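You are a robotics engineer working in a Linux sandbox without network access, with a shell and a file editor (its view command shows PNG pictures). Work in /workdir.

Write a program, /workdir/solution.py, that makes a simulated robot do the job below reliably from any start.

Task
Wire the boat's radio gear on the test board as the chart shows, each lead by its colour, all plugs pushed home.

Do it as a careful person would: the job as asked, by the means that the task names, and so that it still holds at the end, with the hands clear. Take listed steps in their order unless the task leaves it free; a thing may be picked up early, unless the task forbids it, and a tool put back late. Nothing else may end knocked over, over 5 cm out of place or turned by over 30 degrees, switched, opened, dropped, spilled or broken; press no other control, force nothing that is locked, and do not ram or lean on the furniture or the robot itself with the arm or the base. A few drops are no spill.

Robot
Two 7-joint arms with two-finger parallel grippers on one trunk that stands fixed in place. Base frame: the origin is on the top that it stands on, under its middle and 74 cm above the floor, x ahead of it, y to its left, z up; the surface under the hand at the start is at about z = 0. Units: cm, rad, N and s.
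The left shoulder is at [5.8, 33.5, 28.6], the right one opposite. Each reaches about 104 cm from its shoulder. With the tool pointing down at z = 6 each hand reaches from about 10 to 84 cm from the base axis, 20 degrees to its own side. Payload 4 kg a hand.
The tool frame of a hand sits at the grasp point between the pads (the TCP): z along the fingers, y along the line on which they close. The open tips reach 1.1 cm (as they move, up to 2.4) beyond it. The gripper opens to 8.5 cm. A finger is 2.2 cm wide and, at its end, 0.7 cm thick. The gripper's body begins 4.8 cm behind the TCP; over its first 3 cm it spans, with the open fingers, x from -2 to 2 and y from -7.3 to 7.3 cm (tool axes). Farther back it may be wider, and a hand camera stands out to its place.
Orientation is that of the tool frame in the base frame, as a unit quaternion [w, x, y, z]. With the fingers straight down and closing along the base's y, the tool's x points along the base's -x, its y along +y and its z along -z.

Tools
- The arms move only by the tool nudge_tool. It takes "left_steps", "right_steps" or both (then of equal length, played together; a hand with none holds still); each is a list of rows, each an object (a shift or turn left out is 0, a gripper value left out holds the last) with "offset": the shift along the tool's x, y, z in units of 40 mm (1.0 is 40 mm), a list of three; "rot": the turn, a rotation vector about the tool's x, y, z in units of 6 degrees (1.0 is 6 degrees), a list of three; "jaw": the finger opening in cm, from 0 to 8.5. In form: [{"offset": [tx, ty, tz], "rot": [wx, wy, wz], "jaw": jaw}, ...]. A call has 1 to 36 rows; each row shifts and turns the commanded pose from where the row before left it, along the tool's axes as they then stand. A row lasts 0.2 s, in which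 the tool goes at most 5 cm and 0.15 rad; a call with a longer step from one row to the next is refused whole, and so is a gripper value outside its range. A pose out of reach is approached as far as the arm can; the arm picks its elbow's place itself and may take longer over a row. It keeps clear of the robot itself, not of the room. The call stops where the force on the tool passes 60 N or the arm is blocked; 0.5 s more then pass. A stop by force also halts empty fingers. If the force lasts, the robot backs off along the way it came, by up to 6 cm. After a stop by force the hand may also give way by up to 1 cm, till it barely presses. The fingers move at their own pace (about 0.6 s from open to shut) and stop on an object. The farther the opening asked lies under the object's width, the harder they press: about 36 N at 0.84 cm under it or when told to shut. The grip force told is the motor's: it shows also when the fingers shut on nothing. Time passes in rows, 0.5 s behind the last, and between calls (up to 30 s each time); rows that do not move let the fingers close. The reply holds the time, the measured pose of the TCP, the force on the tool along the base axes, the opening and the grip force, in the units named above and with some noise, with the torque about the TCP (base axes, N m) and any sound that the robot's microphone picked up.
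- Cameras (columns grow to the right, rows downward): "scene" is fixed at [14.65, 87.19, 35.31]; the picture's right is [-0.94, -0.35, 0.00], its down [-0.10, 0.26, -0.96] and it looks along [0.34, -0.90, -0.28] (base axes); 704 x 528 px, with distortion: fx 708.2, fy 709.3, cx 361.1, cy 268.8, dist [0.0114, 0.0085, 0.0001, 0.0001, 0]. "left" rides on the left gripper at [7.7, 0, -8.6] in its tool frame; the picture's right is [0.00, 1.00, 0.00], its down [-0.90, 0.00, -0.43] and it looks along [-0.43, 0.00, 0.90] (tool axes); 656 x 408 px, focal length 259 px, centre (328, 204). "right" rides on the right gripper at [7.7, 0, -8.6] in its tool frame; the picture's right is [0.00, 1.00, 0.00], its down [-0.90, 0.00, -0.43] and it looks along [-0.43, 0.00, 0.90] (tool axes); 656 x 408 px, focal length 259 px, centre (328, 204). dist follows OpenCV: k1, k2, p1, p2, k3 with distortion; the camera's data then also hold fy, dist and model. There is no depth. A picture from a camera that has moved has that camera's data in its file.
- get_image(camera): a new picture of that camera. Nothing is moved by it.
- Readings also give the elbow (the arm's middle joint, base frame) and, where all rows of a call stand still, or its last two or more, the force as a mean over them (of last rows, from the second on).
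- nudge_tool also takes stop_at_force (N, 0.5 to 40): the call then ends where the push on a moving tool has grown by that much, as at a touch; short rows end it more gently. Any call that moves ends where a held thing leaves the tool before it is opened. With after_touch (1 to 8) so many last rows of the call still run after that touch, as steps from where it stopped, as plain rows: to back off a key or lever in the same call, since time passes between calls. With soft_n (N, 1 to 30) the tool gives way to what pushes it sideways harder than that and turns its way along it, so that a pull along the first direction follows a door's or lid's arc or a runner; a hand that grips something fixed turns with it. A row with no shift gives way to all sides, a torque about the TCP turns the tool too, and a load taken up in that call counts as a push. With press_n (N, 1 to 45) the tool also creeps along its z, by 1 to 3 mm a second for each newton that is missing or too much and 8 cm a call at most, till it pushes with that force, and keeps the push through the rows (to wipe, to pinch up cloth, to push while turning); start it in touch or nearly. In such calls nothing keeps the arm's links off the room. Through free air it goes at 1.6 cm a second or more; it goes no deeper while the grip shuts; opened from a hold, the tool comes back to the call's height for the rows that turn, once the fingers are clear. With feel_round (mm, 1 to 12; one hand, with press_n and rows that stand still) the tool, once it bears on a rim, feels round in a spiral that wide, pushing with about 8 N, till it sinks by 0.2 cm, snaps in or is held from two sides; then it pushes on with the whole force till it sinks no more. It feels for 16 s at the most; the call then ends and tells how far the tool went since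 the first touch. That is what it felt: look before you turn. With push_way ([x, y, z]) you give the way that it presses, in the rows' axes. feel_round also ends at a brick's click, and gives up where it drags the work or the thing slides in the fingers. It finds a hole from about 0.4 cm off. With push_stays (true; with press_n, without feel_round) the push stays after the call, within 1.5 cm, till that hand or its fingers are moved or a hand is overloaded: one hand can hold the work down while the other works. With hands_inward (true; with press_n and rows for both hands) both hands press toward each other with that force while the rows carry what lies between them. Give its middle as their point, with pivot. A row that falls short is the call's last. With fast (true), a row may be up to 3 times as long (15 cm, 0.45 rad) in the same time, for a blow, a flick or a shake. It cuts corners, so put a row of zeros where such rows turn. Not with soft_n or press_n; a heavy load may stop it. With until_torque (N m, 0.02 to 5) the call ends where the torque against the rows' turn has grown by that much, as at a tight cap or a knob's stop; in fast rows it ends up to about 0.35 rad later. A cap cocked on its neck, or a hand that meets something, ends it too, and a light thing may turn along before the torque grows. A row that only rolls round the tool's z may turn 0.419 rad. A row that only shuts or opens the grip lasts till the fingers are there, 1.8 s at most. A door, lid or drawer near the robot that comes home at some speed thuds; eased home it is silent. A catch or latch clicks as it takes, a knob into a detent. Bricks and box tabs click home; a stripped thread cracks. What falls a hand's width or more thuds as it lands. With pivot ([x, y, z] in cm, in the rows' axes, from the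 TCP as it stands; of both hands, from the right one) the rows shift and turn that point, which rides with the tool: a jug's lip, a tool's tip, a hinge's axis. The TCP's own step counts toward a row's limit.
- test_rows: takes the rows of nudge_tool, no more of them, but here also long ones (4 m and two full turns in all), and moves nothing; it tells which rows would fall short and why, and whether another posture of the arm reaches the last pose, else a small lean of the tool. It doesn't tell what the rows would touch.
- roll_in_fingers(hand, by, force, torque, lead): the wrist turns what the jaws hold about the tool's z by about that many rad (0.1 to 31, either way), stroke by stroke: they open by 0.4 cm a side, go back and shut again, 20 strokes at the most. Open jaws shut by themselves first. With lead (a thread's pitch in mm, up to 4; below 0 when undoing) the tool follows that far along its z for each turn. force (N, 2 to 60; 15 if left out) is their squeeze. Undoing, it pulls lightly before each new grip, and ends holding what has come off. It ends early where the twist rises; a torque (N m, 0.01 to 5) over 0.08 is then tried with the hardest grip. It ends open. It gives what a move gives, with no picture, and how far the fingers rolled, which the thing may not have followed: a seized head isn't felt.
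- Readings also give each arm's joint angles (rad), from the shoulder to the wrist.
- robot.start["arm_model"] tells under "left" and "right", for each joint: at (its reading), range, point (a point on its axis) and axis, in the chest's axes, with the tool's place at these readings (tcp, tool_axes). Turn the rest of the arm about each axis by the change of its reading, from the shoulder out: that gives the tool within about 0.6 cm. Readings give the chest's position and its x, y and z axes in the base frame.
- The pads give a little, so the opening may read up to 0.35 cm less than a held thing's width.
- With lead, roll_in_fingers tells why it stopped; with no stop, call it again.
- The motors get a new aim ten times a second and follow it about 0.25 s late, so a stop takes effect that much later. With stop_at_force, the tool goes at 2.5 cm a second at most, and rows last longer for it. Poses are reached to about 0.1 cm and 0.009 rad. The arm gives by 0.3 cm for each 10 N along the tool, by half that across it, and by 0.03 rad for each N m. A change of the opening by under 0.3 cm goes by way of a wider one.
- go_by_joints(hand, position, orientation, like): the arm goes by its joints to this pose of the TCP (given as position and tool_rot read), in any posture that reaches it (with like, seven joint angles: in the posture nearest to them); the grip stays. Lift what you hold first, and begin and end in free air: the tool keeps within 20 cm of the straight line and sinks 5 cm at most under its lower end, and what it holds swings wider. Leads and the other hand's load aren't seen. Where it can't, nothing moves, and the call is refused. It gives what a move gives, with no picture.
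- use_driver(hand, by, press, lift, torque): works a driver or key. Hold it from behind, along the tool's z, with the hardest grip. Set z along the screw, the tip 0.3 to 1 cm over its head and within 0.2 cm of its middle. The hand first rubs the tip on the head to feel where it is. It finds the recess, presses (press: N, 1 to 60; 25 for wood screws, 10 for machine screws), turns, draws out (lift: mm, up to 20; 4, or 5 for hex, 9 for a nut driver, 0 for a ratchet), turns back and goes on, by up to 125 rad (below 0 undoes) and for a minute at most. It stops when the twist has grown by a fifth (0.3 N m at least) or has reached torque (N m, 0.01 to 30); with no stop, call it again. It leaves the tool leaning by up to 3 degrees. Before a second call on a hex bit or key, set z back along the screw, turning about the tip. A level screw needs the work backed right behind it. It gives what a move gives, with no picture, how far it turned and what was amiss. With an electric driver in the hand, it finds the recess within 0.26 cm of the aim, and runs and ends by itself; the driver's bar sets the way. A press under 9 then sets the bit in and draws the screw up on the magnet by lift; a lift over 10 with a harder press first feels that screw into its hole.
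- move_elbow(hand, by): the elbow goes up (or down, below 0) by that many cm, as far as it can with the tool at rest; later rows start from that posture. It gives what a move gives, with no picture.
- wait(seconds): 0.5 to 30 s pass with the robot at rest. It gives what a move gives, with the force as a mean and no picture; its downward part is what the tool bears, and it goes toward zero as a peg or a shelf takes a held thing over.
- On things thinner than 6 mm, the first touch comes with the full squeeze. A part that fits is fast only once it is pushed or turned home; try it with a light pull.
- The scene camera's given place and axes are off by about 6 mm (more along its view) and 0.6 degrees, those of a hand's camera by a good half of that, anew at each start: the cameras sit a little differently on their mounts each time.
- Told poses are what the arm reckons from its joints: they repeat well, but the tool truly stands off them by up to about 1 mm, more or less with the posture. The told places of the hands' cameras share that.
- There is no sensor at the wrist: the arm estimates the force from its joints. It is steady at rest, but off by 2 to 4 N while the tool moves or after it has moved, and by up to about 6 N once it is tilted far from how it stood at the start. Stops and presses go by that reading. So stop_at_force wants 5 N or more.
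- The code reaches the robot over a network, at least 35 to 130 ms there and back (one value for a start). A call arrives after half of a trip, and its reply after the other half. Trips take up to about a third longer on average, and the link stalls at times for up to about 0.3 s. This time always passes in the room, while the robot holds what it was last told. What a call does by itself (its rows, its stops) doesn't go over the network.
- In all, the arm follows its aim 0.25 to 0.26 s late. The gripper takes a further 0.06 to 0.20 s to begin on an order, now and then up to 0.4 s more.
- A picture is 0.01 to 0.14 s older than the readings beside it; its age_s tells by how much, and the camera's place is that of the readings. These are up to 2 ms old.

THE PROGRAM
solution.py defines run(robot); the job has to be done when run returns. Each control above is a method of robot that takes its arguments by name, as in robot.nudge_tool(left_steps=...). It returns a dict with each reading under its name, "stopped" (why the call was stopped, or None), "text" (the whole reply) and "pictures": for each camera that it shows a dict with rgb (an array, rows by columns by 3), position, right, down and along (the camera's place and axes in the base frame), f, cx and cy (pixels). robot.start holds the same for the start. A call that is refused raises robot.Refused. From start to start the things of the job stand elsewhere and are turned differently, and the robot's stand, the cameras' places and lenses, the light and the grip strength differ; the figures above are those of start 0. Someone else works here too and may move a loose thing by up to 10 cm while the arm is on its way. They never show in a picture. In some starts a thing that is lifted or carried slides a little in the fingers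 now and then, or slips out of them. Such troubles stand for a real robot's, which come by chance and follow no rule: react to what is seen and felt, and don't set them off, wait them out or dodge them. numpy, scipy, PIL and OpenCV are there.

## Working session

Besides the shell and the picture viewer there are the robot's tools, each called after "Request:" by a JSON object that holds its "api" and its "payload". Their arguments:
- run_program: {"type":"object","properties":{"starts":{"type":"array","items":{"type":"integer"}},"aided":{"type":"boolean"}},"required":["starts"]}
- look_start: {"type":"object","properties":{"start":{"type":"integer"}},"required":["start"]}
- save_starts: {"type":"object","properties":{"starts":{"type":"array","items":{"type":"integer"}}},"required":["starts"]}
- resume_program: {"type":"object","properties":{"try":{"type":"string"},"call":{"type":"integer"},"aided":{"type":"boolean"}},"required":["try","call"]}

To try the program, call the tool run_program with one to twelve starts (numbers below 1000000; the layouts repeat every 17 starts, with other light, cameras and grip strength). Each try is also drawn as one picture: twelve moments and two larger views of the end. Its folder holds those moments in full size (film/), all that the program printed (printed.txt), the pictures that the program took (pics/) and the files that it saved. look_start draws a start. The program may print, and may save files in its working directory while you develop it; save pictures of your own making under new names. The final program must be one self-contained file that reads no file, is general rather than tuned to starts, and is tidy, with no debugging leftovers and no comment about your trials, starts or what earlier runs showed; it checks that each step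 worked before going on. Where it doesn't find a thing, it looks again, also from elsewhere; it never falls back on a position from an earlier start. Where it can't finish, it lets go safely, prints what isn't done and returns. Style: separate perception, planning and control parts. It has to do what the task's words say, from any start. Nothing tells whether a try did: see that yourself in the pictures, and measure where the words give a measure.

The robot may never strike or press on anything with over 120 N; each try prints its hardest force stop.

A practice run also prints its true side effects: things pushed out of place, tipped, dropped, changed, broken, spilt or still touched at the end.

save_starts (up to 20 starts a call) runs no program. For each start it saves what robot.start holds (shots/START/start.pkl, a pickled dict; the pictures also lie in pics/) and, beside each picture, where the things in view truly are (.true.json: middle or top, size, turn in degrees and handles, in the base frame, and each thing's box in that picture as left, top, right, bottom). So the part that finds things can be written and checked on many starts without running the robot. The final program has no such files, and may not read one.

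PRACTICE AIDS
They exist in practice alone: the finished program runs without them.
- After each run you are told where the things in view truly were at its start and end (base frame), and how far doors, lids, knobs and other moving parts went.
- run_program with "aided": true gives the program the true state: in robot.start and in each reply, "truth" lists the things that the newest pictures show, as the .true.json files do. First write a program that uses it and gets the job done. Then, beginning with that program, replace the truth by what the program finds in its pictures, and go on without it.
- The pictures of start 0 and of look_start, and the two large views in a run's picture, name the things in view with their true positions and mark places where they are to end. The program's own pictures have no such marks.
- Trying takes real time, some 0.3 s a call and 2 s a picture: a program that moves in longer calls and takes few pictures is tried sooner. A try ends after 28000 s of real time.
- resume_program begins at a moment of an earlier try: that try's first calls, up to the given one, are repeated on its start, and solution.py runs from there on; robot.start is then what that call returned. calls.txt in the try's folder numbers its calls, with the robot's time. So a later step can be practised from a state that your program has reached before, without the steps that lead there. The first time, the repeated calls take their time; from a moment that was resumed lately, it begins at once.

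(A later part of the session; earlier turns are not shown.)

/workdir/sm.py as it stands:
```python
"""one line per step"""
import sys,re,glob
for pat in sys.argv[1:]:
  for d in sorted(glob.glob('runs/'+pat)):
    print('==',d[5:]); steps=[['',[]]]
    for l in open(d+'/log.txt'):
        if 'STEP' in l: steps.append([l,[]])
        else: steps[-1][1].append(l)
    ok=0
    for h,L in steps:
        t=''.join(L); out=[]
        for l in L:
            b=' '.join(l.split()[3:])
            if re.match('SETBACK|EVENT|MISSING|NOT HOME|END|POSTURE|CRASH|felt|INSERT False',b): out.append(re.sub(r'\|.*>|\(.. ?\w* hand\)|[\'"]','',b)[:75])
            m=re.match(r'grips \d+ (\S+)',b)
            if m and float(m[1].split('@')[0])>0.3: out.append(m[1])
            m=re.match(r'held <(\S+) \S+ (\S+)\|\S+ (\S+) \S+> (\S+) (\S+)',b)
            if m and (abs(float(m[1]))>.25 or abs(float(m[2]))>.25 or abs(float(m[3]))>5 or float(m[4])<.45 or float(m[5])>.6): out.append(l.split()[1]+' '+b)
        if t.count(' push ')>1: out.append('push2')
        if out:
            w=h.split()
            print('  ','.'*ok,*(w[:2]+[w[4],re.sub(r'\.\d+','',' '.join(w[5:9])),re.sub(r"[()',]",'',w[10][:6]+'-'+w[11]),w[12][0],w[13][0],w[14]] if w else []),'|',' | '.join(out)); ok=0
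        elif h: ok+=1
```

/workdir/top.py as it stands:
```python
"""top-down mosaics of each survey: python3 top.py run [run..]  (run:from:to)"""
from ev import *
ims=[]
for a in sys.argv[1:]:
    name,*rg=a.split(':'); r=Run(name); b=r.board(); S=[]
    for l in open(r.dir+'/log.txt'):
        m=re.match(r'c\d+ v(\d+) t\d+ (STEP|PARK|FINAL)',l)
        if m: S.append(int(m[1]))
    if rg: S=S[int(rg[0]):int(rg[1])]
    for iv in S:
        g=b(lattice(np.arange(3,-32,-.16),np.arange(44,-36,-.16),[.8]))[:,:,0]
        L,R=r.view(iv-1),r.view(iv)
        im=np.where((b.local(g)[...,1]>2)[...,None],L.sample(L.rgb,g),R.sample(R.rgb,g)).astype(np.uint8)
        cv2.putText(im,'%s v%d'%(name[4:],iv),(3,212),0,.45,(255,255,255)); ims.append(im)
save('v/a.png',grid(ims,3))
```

Request:
{"api": "run_program", "payload": {"starts": [301,302,303,304,305,306,307,310,313,314,315,316], "aided": false}}

```text
start 301: the program ran to its end; ended at 504 s after 277 calls; force stops 0; side effects: none; picture: runs/016_start301/film.png
truly, at the start (base frame, cm): red lead middle [24.6, 2.2, 0.3]; red plug middle [34.1, 6.9, 0.7], turned -89.0 degrees; red plug middle [34.3, -2.1, 0.7], turned -89.0 degrees; yellow lead middle [29.2, 17.5, 0.3]; yellow plug middle [38.5, 22.5, 0.7], turned -87.0 degrees; yellow plug middle [39.0, 13.5, 0.7], turned -87.0 degrees; white lead middle [24.9, -16.7, 0.3]; white plug middle [31.2, -6.8, 0.7], turned -64.0 degrees; white plug middle [36.5, -17.6, 0.7], turned -64.0 degrees; blue lead middle [27.2, -27.5, 0.3]; blue plug middle [38.0, -27.1, 0.7], turned -112.0 degrees; blue plug middle [34.6, -35.4, 0.7], turned -112.0 degrees; wiring chart middle [64.5, -3.7, 13.3], turned -89.0 degrees; lantern glazing middle [38.0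, -52.5, 2.0], turned -90.0 degrees; chimney pot middle [46.0, -55.5, 0.9], turned -90.0 degrees
truly, at the end (base frame, cm): red lead middle [33.7, 11.1, 1.5]; red plug middle [43.2, 15.0, 3.0], turned -90.0 degrees; red plug middle [43.2, 7.0, 3.0], turned -90.0 degrees; yellow lead middle [33.9, -2.2, 1.5]; yellow plug middle [43.2, 3.5, 3.0], turned -90.0 degrees; yellow plug middle [43.2, -8.0, 3.0], turned -90.0 degrees; white lead middle [34.2, -9.5, 1.4]; white plug middle [43.4, 0.0, 3.0], turned -90.0 degrees; white plug middle [43.4, -19.0, 3.0], turned -90.0 degrees; blue lead middle [34.0, -22.6, 1.6]; blue plug middle [43.4, -15.7, 3.0], turned -90.0 degrees; blue plug middle [43.4, -29.8, 3.0], turned -90.0 degrees; wiring chart middle [64.5, -3.7, 13.3], turned -89.0 degrees; lantern glazing middle [38.0, -52.5, 2.0], turned -90.0 degrees

start 302: the program ran to its end; ended at 492 s after 274 calls; force stops 0; side effects: none; picture: runs/016_start302/film.png
truly, at the start (base frame, cm): red lead middle [28.0, 1.8, 0.3]; red plug middle [37.0, 7.5, 0.7], turned -83.0 degrees; red plug middle [38.1, -1.4, 0.7], turned -83.0 degrees; yellow lead middle [28.4, 21.9, 0.3]; yellow plug middle [38.9, 22.9, 0.7], turned -110.0 degrees; yellow plug middle [35.9, 14.4, 0.7], turned -110.0 degrees; white lead middle [17.2, -5.0, 0.3]; white plug middle [27.2, 1.1, 0.7], turned -89.0 degrees; white plug middle [27.3, -10.9, 0.7], turned -89.0 degrees; blue lead middle [22.7, -22.8, 0.3]; blue plug middle [30.3, -15.2, 0.7], turned -69.0 degrees; blue plug middle [33.5, -23.6, 0.7], turned -69.0 degrees; wiring chart middle [63.9, -4.0, 13.3], turned -90.0 degrees; lantern glazing middle [38.0, -52.5, 2.0], turned -90.0 degrees; chimney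 pot middle [46.0, -55.5, 0.9], turned -90.0 degrees; wide tower ring middle [28.0, -52.0, 1.6], turned -90.0 degrees
truly, at the end (base frame, cm): red lead middle [36.8, 6.4, 1.9]; red plug middle [43.2, 7.0, 3.0], turned -90.0 degrees; red plug middle [43.1, 15.0, 3.0], turned -89.0 degrees; yellow lead middle [33.8, -2.1, 1.8]; yellow plug middle [43.2, 3.5, 3.0], turned -90.0 degrees; yellow plug middle [43.2, -8.0, 3.0], turned -90.0 degrees; white lead middle [34.7, -7.7, 1.7]; white plug middle [43.4, 0.0, 3.0], turned -90.0 degrees; white plug middle [43.4, -19.0, 3.0], turned -91.0 degrees; blue lead middle [34.0, -22.7, 1.5]; blue plug middle [43.4, -15.7, 3.0], turned -90.0 degrees; blue plug middle [43.4, -29.8, 3.0], turned -90.0 degrees; wiring chart middle [63.9, -4.0, 13.3], turned -90.0 degrees; lantern glazing middle [38.0, -52.5, 2.0], turned -90.0 degrees

start 303: the program ran to its end; ended at 638 s after 362 calls; force stops 0; side effects: none; picture: runs/016_start303/film.png
truly, at the start (base frame, cm): red lead middle [27.9, 18.4, 0.4]; red plug middle [38.5, 17.7, 0.7], turned -118.0 degrees; red plug middle [34.1, 9.8, 0.7], turned -119.0 degrees; yellow lead middle [28.6, 25.2, 0.4]; yellow plug middle [35.1, 33.5, 0.7], turned -62.0 degrees; yellow plug middle [39.3, 25.5, 0.7], turned -64.0 degrees; white lead middle [26.3, -2.3, 0.3]; white plug middle [36.7, 3.1, 0.7], turned -93.0 degrees; white plug middle [35.9, -8.9, 0.7], turned -93.0 degrees; blue lead middle [27.5, -17.8, 0.3]; blue plug middle [36.9, -12.4, 0.7], turned -85.0 degrees; blue plug middle [37.7, -21.4, 0.7], turned -85.0 degrees; wiring chart middle [64.0, 0.2, 13.3], turned -90.0 degrees; lantern glazing middle [38.0, -42.5, 2.0], turned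 -90.0 degrees; wide tower ring middle [28.0, -42.0, 1.6], turned -90.0 degrees; chimney pot middle [46.0, -45.5, 0.9], turned -90.0 degrees
truly, at the end (base frame, cm): red lead middle [33.7, 21.0, 1.5]; red plug middle [43.1, 25.0, 3.0], turned -90.0 degrees; red plug middle [43.2, 17.0, 3.0], turned -90.0 degrees; yellow lead middle [33.8, 7.7, 1.6]; yellow plug middle [43.2, 13.5, 3.0], turned -90.0 degrees; yellow plug middle [43.2, 2.0, 3.0], turned -90.0 degrees; white lead middle [34.2, 0.5, 1.4]; white plug middle [43.4, 10.0, 3.0], turned -90.0 degrees; white plug middle [43.4, -9.0, 3.0], turned -90.0 degrees; blue lead middle [34.0, -12.7, 1.5]; blue plug middle [43.4, -5.7, 3.0], turned -90.0 degrees; blue plug middle [43.4, -19.8, 3.0], turned -90.0 degrees; wiring chart middle [64.0, 0.2, 13.3], turned -90.0 degrees; lantern glazing middle [38.0, -42.5, 2.0], turned -90.0 degrees
The yellow lead needs another look: stopped in row 11 (left hand): the force on the tool changed by as much as was asked; the commanded pose now lies on the row's line, as far along as the tool got.
The yellow lead needs another look: stopped in row 11 (left hand): the force on the tool changed by as much as was asked; the commanded pose now lies on the row's line, as far along as the tool got.

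start 304: the program ran to its end; ended at 531 s after 293 calls; force stops 0; side effects: none; picture: runs/016_start304/film.png
truly, at the start (base frame, cm): red lead middle [30.4, 13.1, 0.3]; red plug middle [39.9, 17.8, 0.7], turned -89.0 degrees; red plug middle [40.1, 8.8, 0.7], turned -89.0 degrees; yellow lead middle [28.6, 28.0, 0.3]; yellow plug middle [38.3, 32.1, 0.7], turned -92.0 degrees; yellow plug middle [38.0, 23.1, 0.7], turned -92.0 degrees; white lead middle [18.9, 7.9, 0.3]; white plug middle [30.0, 11.7, 0.7], turned -101.0 degrees; white plug middle [27.6, 0.0, 0.7], turned -101.0 degrees; blue lead middle [24.9, -18.4, 0.3]; blue plug middle [33.9, -12.5, 0.7], turned -82.0 degrees; blue plug middle [35.2, -21.4, 0.7], turned -82.0 degrees; wiring chart middle [63.8, 10.5, 13.3], turned -89.0 degrees
truly, at the end (base frame, cm): red lead middle [33.7, 20.9, 1.5]; red plug middle [43.2, 25.0, 3.0], turned -90.0 degrees; red plug middle [43.2, 17.0, 3.0], turned -90.0 degrees; yellow lead middle [33.9, 7.8, 1.5]; yellow plug middle [43.2, 13.5, 3.0], turned -90.0 degrees; yellow plug middle [43.2, 2.0, 3.0], turned -90.0 degrees; white lead middle [34.2, 0.5, 1.4]; white plug middle [43.4, 10.0, 3.0], turned -90.0 degrees; white plug middle [43.4, -9.0, 3.0], turned -90.0 degrees; blue lead middle [34.0, -12.6, 1.6]; blue plug middle [43.4, -5.7, 3.0], turned -90.0 degrees; blue plug middle [43.4, -19.8, 3.0], turned -90.0 degrees; wiring chart middle [63.8, 10.5, 13.3], turned -89.0 degrees; lantern glazing middle [38.0, -42.5, 2.0], turned -90.0 degrees

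start 305: the program ran to its end; ended at 606 s after 352 calls; force stops 0; side effects: none; picture: runs/016_start305/film.png
truly, at the start (base frame, cm): red lead middle [25.0, 13.5, 0.3]; red plug middle [34.2, 18.9, 0.7], turned -85.0 degrees; red plug middle [35.0, 9.9, 0.7], turned -85.0 degrees; yellow lead middle [19.7, 18.0, 0.4]; yellow plug middle [28.9, 23.2, 0.7], turned -85.0 degrees; yellow plug middle [29.5, 14.1, 0.7], turned -86.0 degrees; white lead middle [20.6, -1.3, 0.3]; white plug middle [30.6, 4.8, 0.7], turned -90.0 degrees; white plug middle [30.7, -7.2, 0.7], turned -90.0 degrees; blue lead middle [26.2, -15.3, 0.3]; blue plug middle [36.7, -17.6, 0.7], turned -127.0 degrees; blue plug middle [31.4, -24.8, 0.7], turned -127.0 degrees; wiring chart middle [63.4, 1.3, 13.3], turned -89.0 degrees
truly, at the end (base frame, cm): red lead middle [34.1, 18.9, 1.8]; red plug middle [43.2, 25.0, 3.0], turned -90.0 degrees; red plug middle [43.2, 17.0, 3.0], turned -90.0 degrees; yellow lead middle [33.9, 8.4, 1.5]; yellow plug middle [43.2, 13.5, 3.0], turned -90.0 degrees; yellow plug middle [43.2, 2.0, 3.0], turned -90.0 degrees; white lead middle [34.2, 0.5, 1.4]; white plug middle [43.4, 10.0, 3.0], turned -90.0 degrees; white plug middle [43.4, -9.0, 3.0], turned -90.0 degrees; blue lead middle [34.0, -12.7, 1.6]; blue plug middle [43.4, -5.7, 3.0], turned -90.0 degrees; blue plug middle [43.4, -19.8, 3.0], turned -90.0 degrees; wiring chart middle [63.4, 1.3, 13.3], turned -89.0 degrees; lantern glazing middle [38.0, -42.5, 2.0], turned -90.0 degrees
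The yellow lead needs another look: the fingers did not close on the plug.

start 306: the program ran to its end; ended at 630 s after 353 calls; force stops 0; side effects: none; picture: runs/016_start306/film.png
truly, at the start (base frame, cm): red lead middle [29.0, 14.0, 0.3]; red plug middle [38.3, 19.2, 0.7], turned -86.0 degrees; red plug middle [38.9, 10.2, 0.7], turned -86.0 degrees; yellow lead middle [25.7, 31.0, 0.3]; yellow plug middle [35.9, 33.9, 0.7], turned -99.0 degrees; yellow plug middle [34.4, 25.0, 0.7], turned -99.0 degrees; white lead middle [22.5, -4.8, 0.4]; white plug middle [31.5, 3.1, 0.7], turned -78.0 degrees; white plug middle [33.2, -8.5, 0.7], turned -75.0 degrees; blue lead middle [23.6, -12.7, 0.4]; blue plug middle [34.1, -14.6, 0.7], turned -123.0 degrees; blue plug middle [29.5, -21.7, 0.7], turned -123.0 degrees; wiring chart middle [63.7, 17.3, 13.3], turned -91.0 degrees
truly, at the end (base frame, cm): red lead middle [33.7, 21.0, 1.5]; red plug middle [43.2, 25.0, 3.0], turned -90.0 degrees; red plug middle [43.2, 17.0, 3.0], turned -90.0 degrees; yellow lead middle [33.9, 7.8, 1.5]; yellow plug middle [43.2, 13.5, 3.0], turned -90.0 degrees; yellow plug middle [43.2, 2.0, 3.0], turned -90.0 degrees; white lead middle [34.2, 0.5, 1.4]; white plug middle [43.4, 10.0, 3.0], turned -90.0 degrees; white plug middle [43.4, -9.0, 3.0], turned -90.0 degrees; blue lead middle [34.0, -12.6, 1.5]; blue plug middle [43.4, -5.7, 3.0], turned -90.0 degrees; blue plug middle [43.4, -19.8, 3.0], turned -90.0 degrees; wiring chart middle [63.7, 17.3, 13.3], turned -91.0 degrees; lantern glazing middle [38.0, -42.5, 2.0], turned -90.0 degrees

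start 307: the program ran to its end; ended at 550 s after 297 calls; force stops 0; side effects: none; picture: runs/016_start307/film.png
truly, at the start (base frame, cm): red lead middle [28.2, 14.7, 0.3]; red plug middle [38.6, 16.8, 0.7], turned -104.0 degrees; red plug middle [36.4, 8.0, 0.7], turned -104.0 degrees; yellow lead middle [27.6, 26.8, 0.3]; yellow plug middle [36.4, 32.6, 0.7], turned -82.0 degrees; yellow plug middle [37.7, 23.7, 0.7], turned -82.0 degrees; white lead middle [26.9, -2.7, 0.3]; white plug middle [36.9, 3.3, 0.7], turned -90.0 degrees; white plug middle [36.9, -8.7, 0.7], turned -90.0 degrees; blue lead middle [23.0, -20.9, 0.3]; blue plug middle [32.7, -16.0, 0.7], turned -88.0 degrees; blue plug middle [33.1, -25.0, 0.7], turned -88.0 degrees; wiring chart middle [64.0, 0.0, 13.3], turned -91.0 degrees
truly, at the end (base frame, cm): red lead middle [33.7, 21.0, 1.5]; red plug middle [43.2, 25.0, 3.0], turned -90.0 degrees; red plug middle [43.2, 17.0, 3.0], turned -90.0 degrees; yellow lead middle [33.8, 8.0, 1.5]; yellow plug middle [43.2, 13.5, 3.0], turned -90.0 degrees; yellow plug middle [43.1, 2.1, 3.0], turned -92.0 degrees; white lead middle [34.2, 0.5, 1.4]; white plug middle [43.4, 10.0, 3.0], turned -90.0 degrees; white plug middle [43.4, -9.0, 3.0], turned -89.0 degrees; blue lead middle [34.0, -12.6, 1.5]; blue plug middle [43.4, -5.7, 3.0], turned -90.0 degrees; blue plug middle [43.4, -19.8, 3.0], turned -90.0 degrees; wiring chart middle [64.0, 0.0, 13.3], turned -91.0 degrees; lantern glazing middle [38.0, -42.5, 2.0], turned -90.0 degrees

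start 310: the program ran to its end; ended at 475 s after 274 calls; force stops 0; side effects: none; picture: runs/016_start310/film.png
truly, at the start (base frame, cm): red lead middle [27.0, 16.0, 0.3]; red plug middle [37.5, 17.1, 0.7], turned -109.0 degrees; red plug middle [34.6, 8.6, 0.7], turned -109.0 degrees; yellow lead middle [30.8, 27.6, 0.3]; yellow plug middle [40.5, 31.8, 0.7], turned -92.0 degrees; yellow plug middle [40.2, 22.8, 0.7], turned -92.0 degrees; white lead middle [28.3, -4.0, 0.3]; white plug middle [36.8, 4.0, 0.7], turned -78.0 degrees; white plug middle [39.4, -7.7, 0.7], turned -78.0 degrees; blue lead middle [26.4, -24.0, 0.3]; blue plug middle [34.1, -16.5, 0.7], turned -70.0 degrees; blue plug middle [37.2, -24.9, 0.7], turned -70.0 degrees; wiring chart middle [63.3, 9.6, 13.3], turned -90.0 degrees
truly, at the end (base frame, cm): red lead middle [33.7, 21.0, 1.4]; red plug middle [43.2, 25.0, 3.0], turned -90.0 degrees; red plug middle [43.2, 17.0, 3.0], turned -90.0 degrees; yellow lead middle [33.8, 7.7, 1.5]; yellow plug middle [43.2, 13.5, 3.0], turned -90.0 degrees; yellow plug middle [43.2, 2.0, 3.0], turned -90.0 degrees; white lead middle [34.2, 0.5, 1.4]; white plug middle [43.4, 10.0, 3.0], turned -90.0 degrees; white plug middle [43.4, -9.0, 3.0], turned -90.0 degrees; blue lead middle [34.0, -12.7, 1.5]; blue plug middle [43.4, -5.7, 3.0], turned -90.0 degrees; blue plug middle [43.4, -19.8, 3.0], turned -90.0 degrees; wiring chart middle [63.3, 9.6, 13.3], turned -90.0 degrees; lantern glazing middle [38.0, -42.5, 2.0], turned -90.0 degrees

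start 313: the program ran to its end; ended at 538 s after 299 calls; force stops 0; side effects: none; picture: runs/016_start313/film.png
truly, at the start (base frame, cm): red lead middle [28.0, 12.7, 0.3]; red plug middle [36.9, 15.8, 0.7], turned -87.0 degrees; red plug middle [37.3, 6.9, 0.7], turned -87.0 degrees; yellow lead middle [20.2, 20.7, 0.4]; yellow plug middle [30.2, 24.2, 0.7], turned -96.0 degrees; yellow plug middle [29.3, 15.2, 0.7], turned -96.0 degrees; white lead middle [24.2, 1.2, 0.3]; white plug middle [35.9, 1.8, 0.7], turned -118.0 degrees; white plug middle [30.3, -8.8, 0.7], turned -118.0 degrees; blue lead middle [28.1, -22.0, 0.3]; blue plug middle [37.6, -16.8, 0.7], turned -86.0 degrees; blue plug middle [38.3, -25.8, 0.7], turned -86.0 degrees; wiring chart middle [64.9, 10.7, 13.3], turned -89.0 degrees; lantern glazing middle [38.0, -42.5, 2.0], turned -90.0 degrees
truly, at the end (base frame, cm): red lead middle [37.1, 16.7, 2.2]; red plug middle [43.2, 17.0, 3.0], turned -90.0 degrees; red plug middle [43.2, 25.0, 3.0], turned -89.0 degrees; yellow lead middle [35.5, 9.7, 2.0]; yellow plug middle [43.2, 13.5, 3.0], turned 90.0 degrees; yellow plug middle [43.1, 2.1, 2.9], turned 87.0 degrees; white lead middle [34.2, 0.5, 1.4]; white plug middle [43.4, 10.0, 3.0], turned -90.0 degrees; white plug middle [43.4, -9.0, 3.0], turned -90.0 degrees; blue lead middle [34.0, -12.7, 1.5]; blue plug middle [43.4, -5.7, 3.0], turned -90.0 degrees; blue plug middle [43.4, -19.8, 3.0], turned -90.0 degrees; wiring chart middle [64.9, 10.7, 13.3], turned -89.0 degrees; lantern glazing middle [38.0, -42.5, 2.0], turned -90.0 degrees

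start 314: the program ran to its end; ended at 505 s after 276 calls; force stops 0; side effects: none; picture: runs/016_start314/film.png
truly, at the start (base frame, cm): red lead middle [25.9, 13.4, 0.3]; red plug middle [34.9, 18.9, 0.7], turned -84.0 degrees; red plug middle [35.9, 9.9, 0.7], turned -84.0 degrees; yellow lead middle [29.6, 28.3, 0.3]; yellow plug middle [38.3, 34.5, 0.7], turned -80.0 degrees; yellow plug middle [39.9, 25.6, 0.7], turned -80.0 degrees; white lead middle [18.7, -1.5, 0.3]; white plug middle [27.8, 5.8, 0.7], turned -82.0 degrees; white plug middle [29.4, -6.1, 0.7], turned -82.0 degrees; blue lead middle [22.5, -19.7, 0.3]; blue plug middle [29.3, -11.3, 0.7], turned -63.0 degrees; blue plug middle [33.4, -19.3, 0.7], turned -63.0 degrees; wiring chart middle [63.5, 5.1, 13.3], turned -92.0 degrees; lantern glazing middle [38.0, -42.5, 2.0], turned -90.0 degrees
truly, at the end (base frame, cm): red lead middle [33.7, 21.0, 1.5]; red plug middle [43.1, 25.0, 2.9], turned -90.0 degrees; red plug middle [43.2, 17.0, 3.0], turned -90.0 degrees; yellow lead middle [33.9, 7.8, 1.5]; yellow plug middle [43.2, 13.5, 3.0], turned -90.0 degrees; yellow plug middle [43.2, 2.0, 3.0], turned -90.0 degrees; white lead middle [34.2, 0.5, 1.4]; white plug middle [43.4, 10.0, 3.0], turned -90.0 degrees; white plug middle [43.4, -9.0, 3.0], turned -90.0 degrees; blue lead middle [34.0, -12.7, 1.6]; blue plug middle [43.4, -5.7, 3.0], turned -90.0 degrees; blue plug middle [43.4, -19.8, 3.0], turned -90.0 degrees; wiring chart middle [63.5, 5.1, 13.3], turned -92.0 degrees; lantern glazing middle [38.0, -42.5, 2.0], turned -90.0 degrees

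start 315: the program ran to its end; ended at 524 s after 277 calls; force stops 0; side effects: none; picture: runs/016_start315/film.png
truly, at the start (base frame, cm): red lead middle [23.6, -1.5, 0.6]; red plug middle [27.7, 8.7, 0.7], turned -46.0 degrees; red plug middle [33.4, 1.7, 0.7], turned -45.0 degrees; yellow lead middle [22.9, 20.9, 0.3]; yellow plug middle [31.9, 26.4, 0.7], turned -84.0 degrees; yellow plug middle [32.9, 17.5, 0.7], turned -84.0 degrees; white lead middle [21.8, -7.6, 0.3]; white plug middle [33.5, -8.6, 0.7], turned -125.0 degrees; white plug middle [26.4, -18.3, 0.7], turned -126.0 degrees; blue lead middle [20.3, -33.0, 0.3]; blue plug middle [29.9, -28.1, 0.7], turned -87.0 degrees; blue plug middle [30.3, -37.1, 0.7], turned -87.0 degrees; wiring chart middle [59.4, -0.8, 13.3], turned -91.0 degrees
truly, at the end (base frame, cm): red lead middle [28.7, 11.0, 1.5]; red plug middle [38.2, 15.0, 3.0], turned -90.0 degrees; red plug middle [38.2, 7.0, 3.0], turned -90.0 degrees; yellow lead middle [28.9, -2.2, 1.5]; yellow plug middle [38.2, 3.5, 3.0], turned -90.0 degrees; yellow plug middle [38.2, -8.0, 3.0], turned -90.0 degrees; white lead middle [29.2, -9.5, 1.4]; white plug middle [38.4, 0.0, 3.0], turned -89.0 degrees; white plug middle [38.4, -19.0, 3.0], turned -90.0 degrees; blue lead middle [29.0, -22.7, 1.5]; blue plug middle [38.4, -15.7, 3.0], turned -90.0 degrees; blue plug middle [38.4, -29.8, 3.0], turned -90.0 degrees; wiring chart middle [59.4, -0.8, 13.3], turned -91.0 degrees; lantern glazing middle [33.0, -52.5, 2.0], turned -90.0 degrees

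start 316: the program ran to its end; ended at 560 s after 315 calls; force stops 0; side effects: none; picture: runs/016_start316/film.png
truly, at the start (base frame, cm): red lead middle [26.7, 12.4, 0.3]; red plug middle [36.9, 15.2, 0.7], turned -100.0 degrees; red plug middle [35.4, 6.3, 0.7], turned -100.0 degrees; yellow lead middle [29.0, 27.3, 0.3]; yellow plug middle [39.3, 29.7, 0.7], turned -102.0 degrees; yellow plug middle [37.5, 20.9, 0.7], turned -102.0 degrees; white lead middle [26.6, -8.1, 0.3]; white plug middle [34.7, 0.3, 0.7], turned -75.0 degrees; white plug middle [37.8, -11.2, 0.7], turned -75.0 degrees; blue lead middle [19.8, -14.4, 0.4]; blue plug middle [29.2, -9.0, 0.7], turned -84.0 degrees; blue plug middle [30.0, -18.0, 0.7], turned -84.0 degrees; wiring chart middle [64.6, -0.3, 13.3], turned -90.0 degrees
truly, at the end (base frame, cm): red lead middle [33.7, 16.0, 1.5]; red plug middle [43.2, 20.0, 3.0], turned -90.0 degrees; red plug middle [43.2, 12.0, 3.0], turned -90.0 degrees; yellow lead middle [33.8, 2.8, 1.6]; yellow plug middle [43.1, 8.5, 3.1], turned -90.0 degrees; yellow plug middle [43.2, -3.0, 3.0], turned -90.0 degrees; white lead middle [34.2, -4.5, 1.5]; white plug middle [43.4, 5.0, 3.0], turned -90.0 degrees; white plug middle [43.4, -14.0, 3.0], turned -90.0 degrees; blue lead middle [34.0, -17.7, 1.5]; blue plug middle [43.4, -10.7, 3.0], turned -90.0 degrees; blue plug middle [43.4, -24.8, 3.0], turned -90.0 degrees; wiring chart middle [64.6, -0.3, 13.3], turned -90.0 degrees; lantern glazing middle [38.0, -47.5, 2.0], turned -90.0 degrees
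```

```bash
cd /workdir && python3 sm.py '016*' | cut -c1-170; python3 top.py 016_start302:2:11 016_start313:0:9; cp v/a.png v/b.png; python3 top.py 016_start305:0:12 016_start307:4:10
```

```text
== 016_start301
   ....... c198 v58 red <26 -0 0|-70 14 CONT-BATT r F 0 | 0.85@-0.8/2.2/z2.5/r0.0
   . c244 v70 blue <34 -35 0|-49 -1 SERV-IN r F 0 | END real 795.00 cpu 25.00
== 016_start302
   ..... c149 v45 white <27 2 0|55 6 CONT-SIGNAL l F 0 | 2.70@-0.3/2.2/z2.5/r0.0
   ... c241 v69 red <23 10 0|88 -1 CONT-BATT l F 0 | END real 816.03 cpu 27.42
== 016_start303
   ....... c190 v56 yellow <33 27 0|66 -7 CONT-MOTOR l F 0 | SETBACK stopped in row 11 : the force on the tool changed by as much as was
    c204 v61 yellow <33 26 0|68 -9 CONT-MOTOR l F 0 | SETBACK stopped in row 11 : the force on the tool changed by as much as was
   ..... c329 v95 red <37 25 0|7 -3 BATT-OUT l F 0 | END real 919.94 cpu 33.97
== 016_start304
   ..... c149 v45 white <30 18 0|75 -1 CONT-SIGNAL r F 0 | 0.40@0.1/2.2/z2.5/r0.0
   . c195 v57 yellow <24 23 0|94 -3 CONT-MOTOR r F 0 | 1.10@1.2/2.2/z2.7/r0.0
   .. c260 v74 blue <35 -20 1|-37 -1 SERV-IN r F 0 | END real 832.21 cpu 28.14
== 016_start305
   . c64 v23 red <34 11 0|-55 4 PARK-36/27 l F 0 | MISSING 7 0 | MISSING 5 0
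    c91 v32 white <30 4 0|-1 2 CONT-SIGNAL r F 0 | MISSING 6 1 | MISSING 5 1
    c122 v42 white <31 -7 0|-44 4 RECE-CH2 r F 0 | v46 held <0.14 -0.02 0.11|-0.1 6.7 0.0> 0.87 0.61 | MISSING 5 2 | MISSING 3 2
    c153 v52 blue <36 -17 0|-36 5 RECE-CH1 l F 0 | MISSING 4 3 | MISSING 3 3
    c184 v62 blue <31 -24 0|-58 -2 SERV-IN l F 0 | MISSING 3 4 | MISSING 1 4
    c215 v72 yellow <29 26 0|49 -1 CONT-MOTOR r F 0 | 1.44@2.6/1.4/z2.5/r0.0 | SETBACK the fingers did not close on the plug
    c231 v77 yellow <29 25 0|54 -1 MOTO-IN r F 0 | 1.65@-6.3/1.4/z2.5/r7.8
   ... c319 v100 red <33 27 0|44 -1 BATT-OUT l F 0 | END real 1021.00 cpu 35.22
== 016_start306
   ...... c163 v49 white <32 -14 0|-64 1 RECE-CH2 r F 0 | v53 held <0.12 0.02 0.10|0.4 5.5 -0.1> 0.91 0.50
   ... c255 v73 red <26 9 0|-74 -21 CONT-BATT r F 0 | 1.04@-1.7/2.2/z2.5/r0.0
   .. c320 v90 blue <33 -24 0|-54 -1 SERV-IN l F 0 | END real 975.90 cpu 32.13
== 016_start307
   ..... c151 v45 red <27 12 0|-28 -7 PARK-25/20 r F 0 | 0.44@0.1/2.2/z2.5/r0.0
   .... c264 v74 blue <33 -24 0|-54 -0 SERV-IN l F 0 | END real 864.15 cpu 26.88
== 016_start310
   ....... c195 v57 red <26 9 0|-74 -20 CONT-BATT r F 0 | 0.80@-0.8/2.2/z2.5/r0.0
   . c241 v69 blue <37 -24 0|-40 1 SERV-IN r F 0 | END real 819.86 cpu 25.56
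== 016_start313
   ...... c178 v53 yellow <28 27 1|-54 1 MOTO-IN r F 0 | 1.17@1.2/2.2/z2.6/r0.0
    c197 v58 yellow <28 20 0|-7 1 MOTO-IN r F 0 | 0.50@0.1/2.2/z2.5/r0.0 | v62 held <-0.01 0.03 0.06|0.1 6.6 -0.0> 1.00 0.60
   .. c266 v76 red <28 20 0|95 -1 CONT-BATT r F 0 | END real 962.41 cpu 28.33
== 016_start314
   ......... c243 v69 blue <34 -19 0|-35 -1 SERV-IN r F 0 | END real 869.75 cpu 25.72
== 016_start315
   .. c83 v28 white <33 -8 0|-36 -6 CONT-SIGNAL r F 0 | v32 held <0.03 0.02 0.02|0.5 6.5 -0.1> 0.78 0.59
   ...... c244 v70 blue <30 -35 0|-53 -2 SERV-IN r F -6 | END real 841.49 cpu 25.56
== 016_start316
   ..... c141 v43 blue <29 -8 0|56 -2 RECE-CH1 l F 0 | 0.35@-0.3/2.2/z2.9/r0.0
   ... c233 v67 yellow <36 19 0|49 -1 CONT-MOTOR r F 0 | felt 0 <-0.17 -0.01 0.09 | push2
   . c282 v79 red <27 7 0|-64 14 CONT-BATT r F 0 | END real 857.21 cpu 30.82
```

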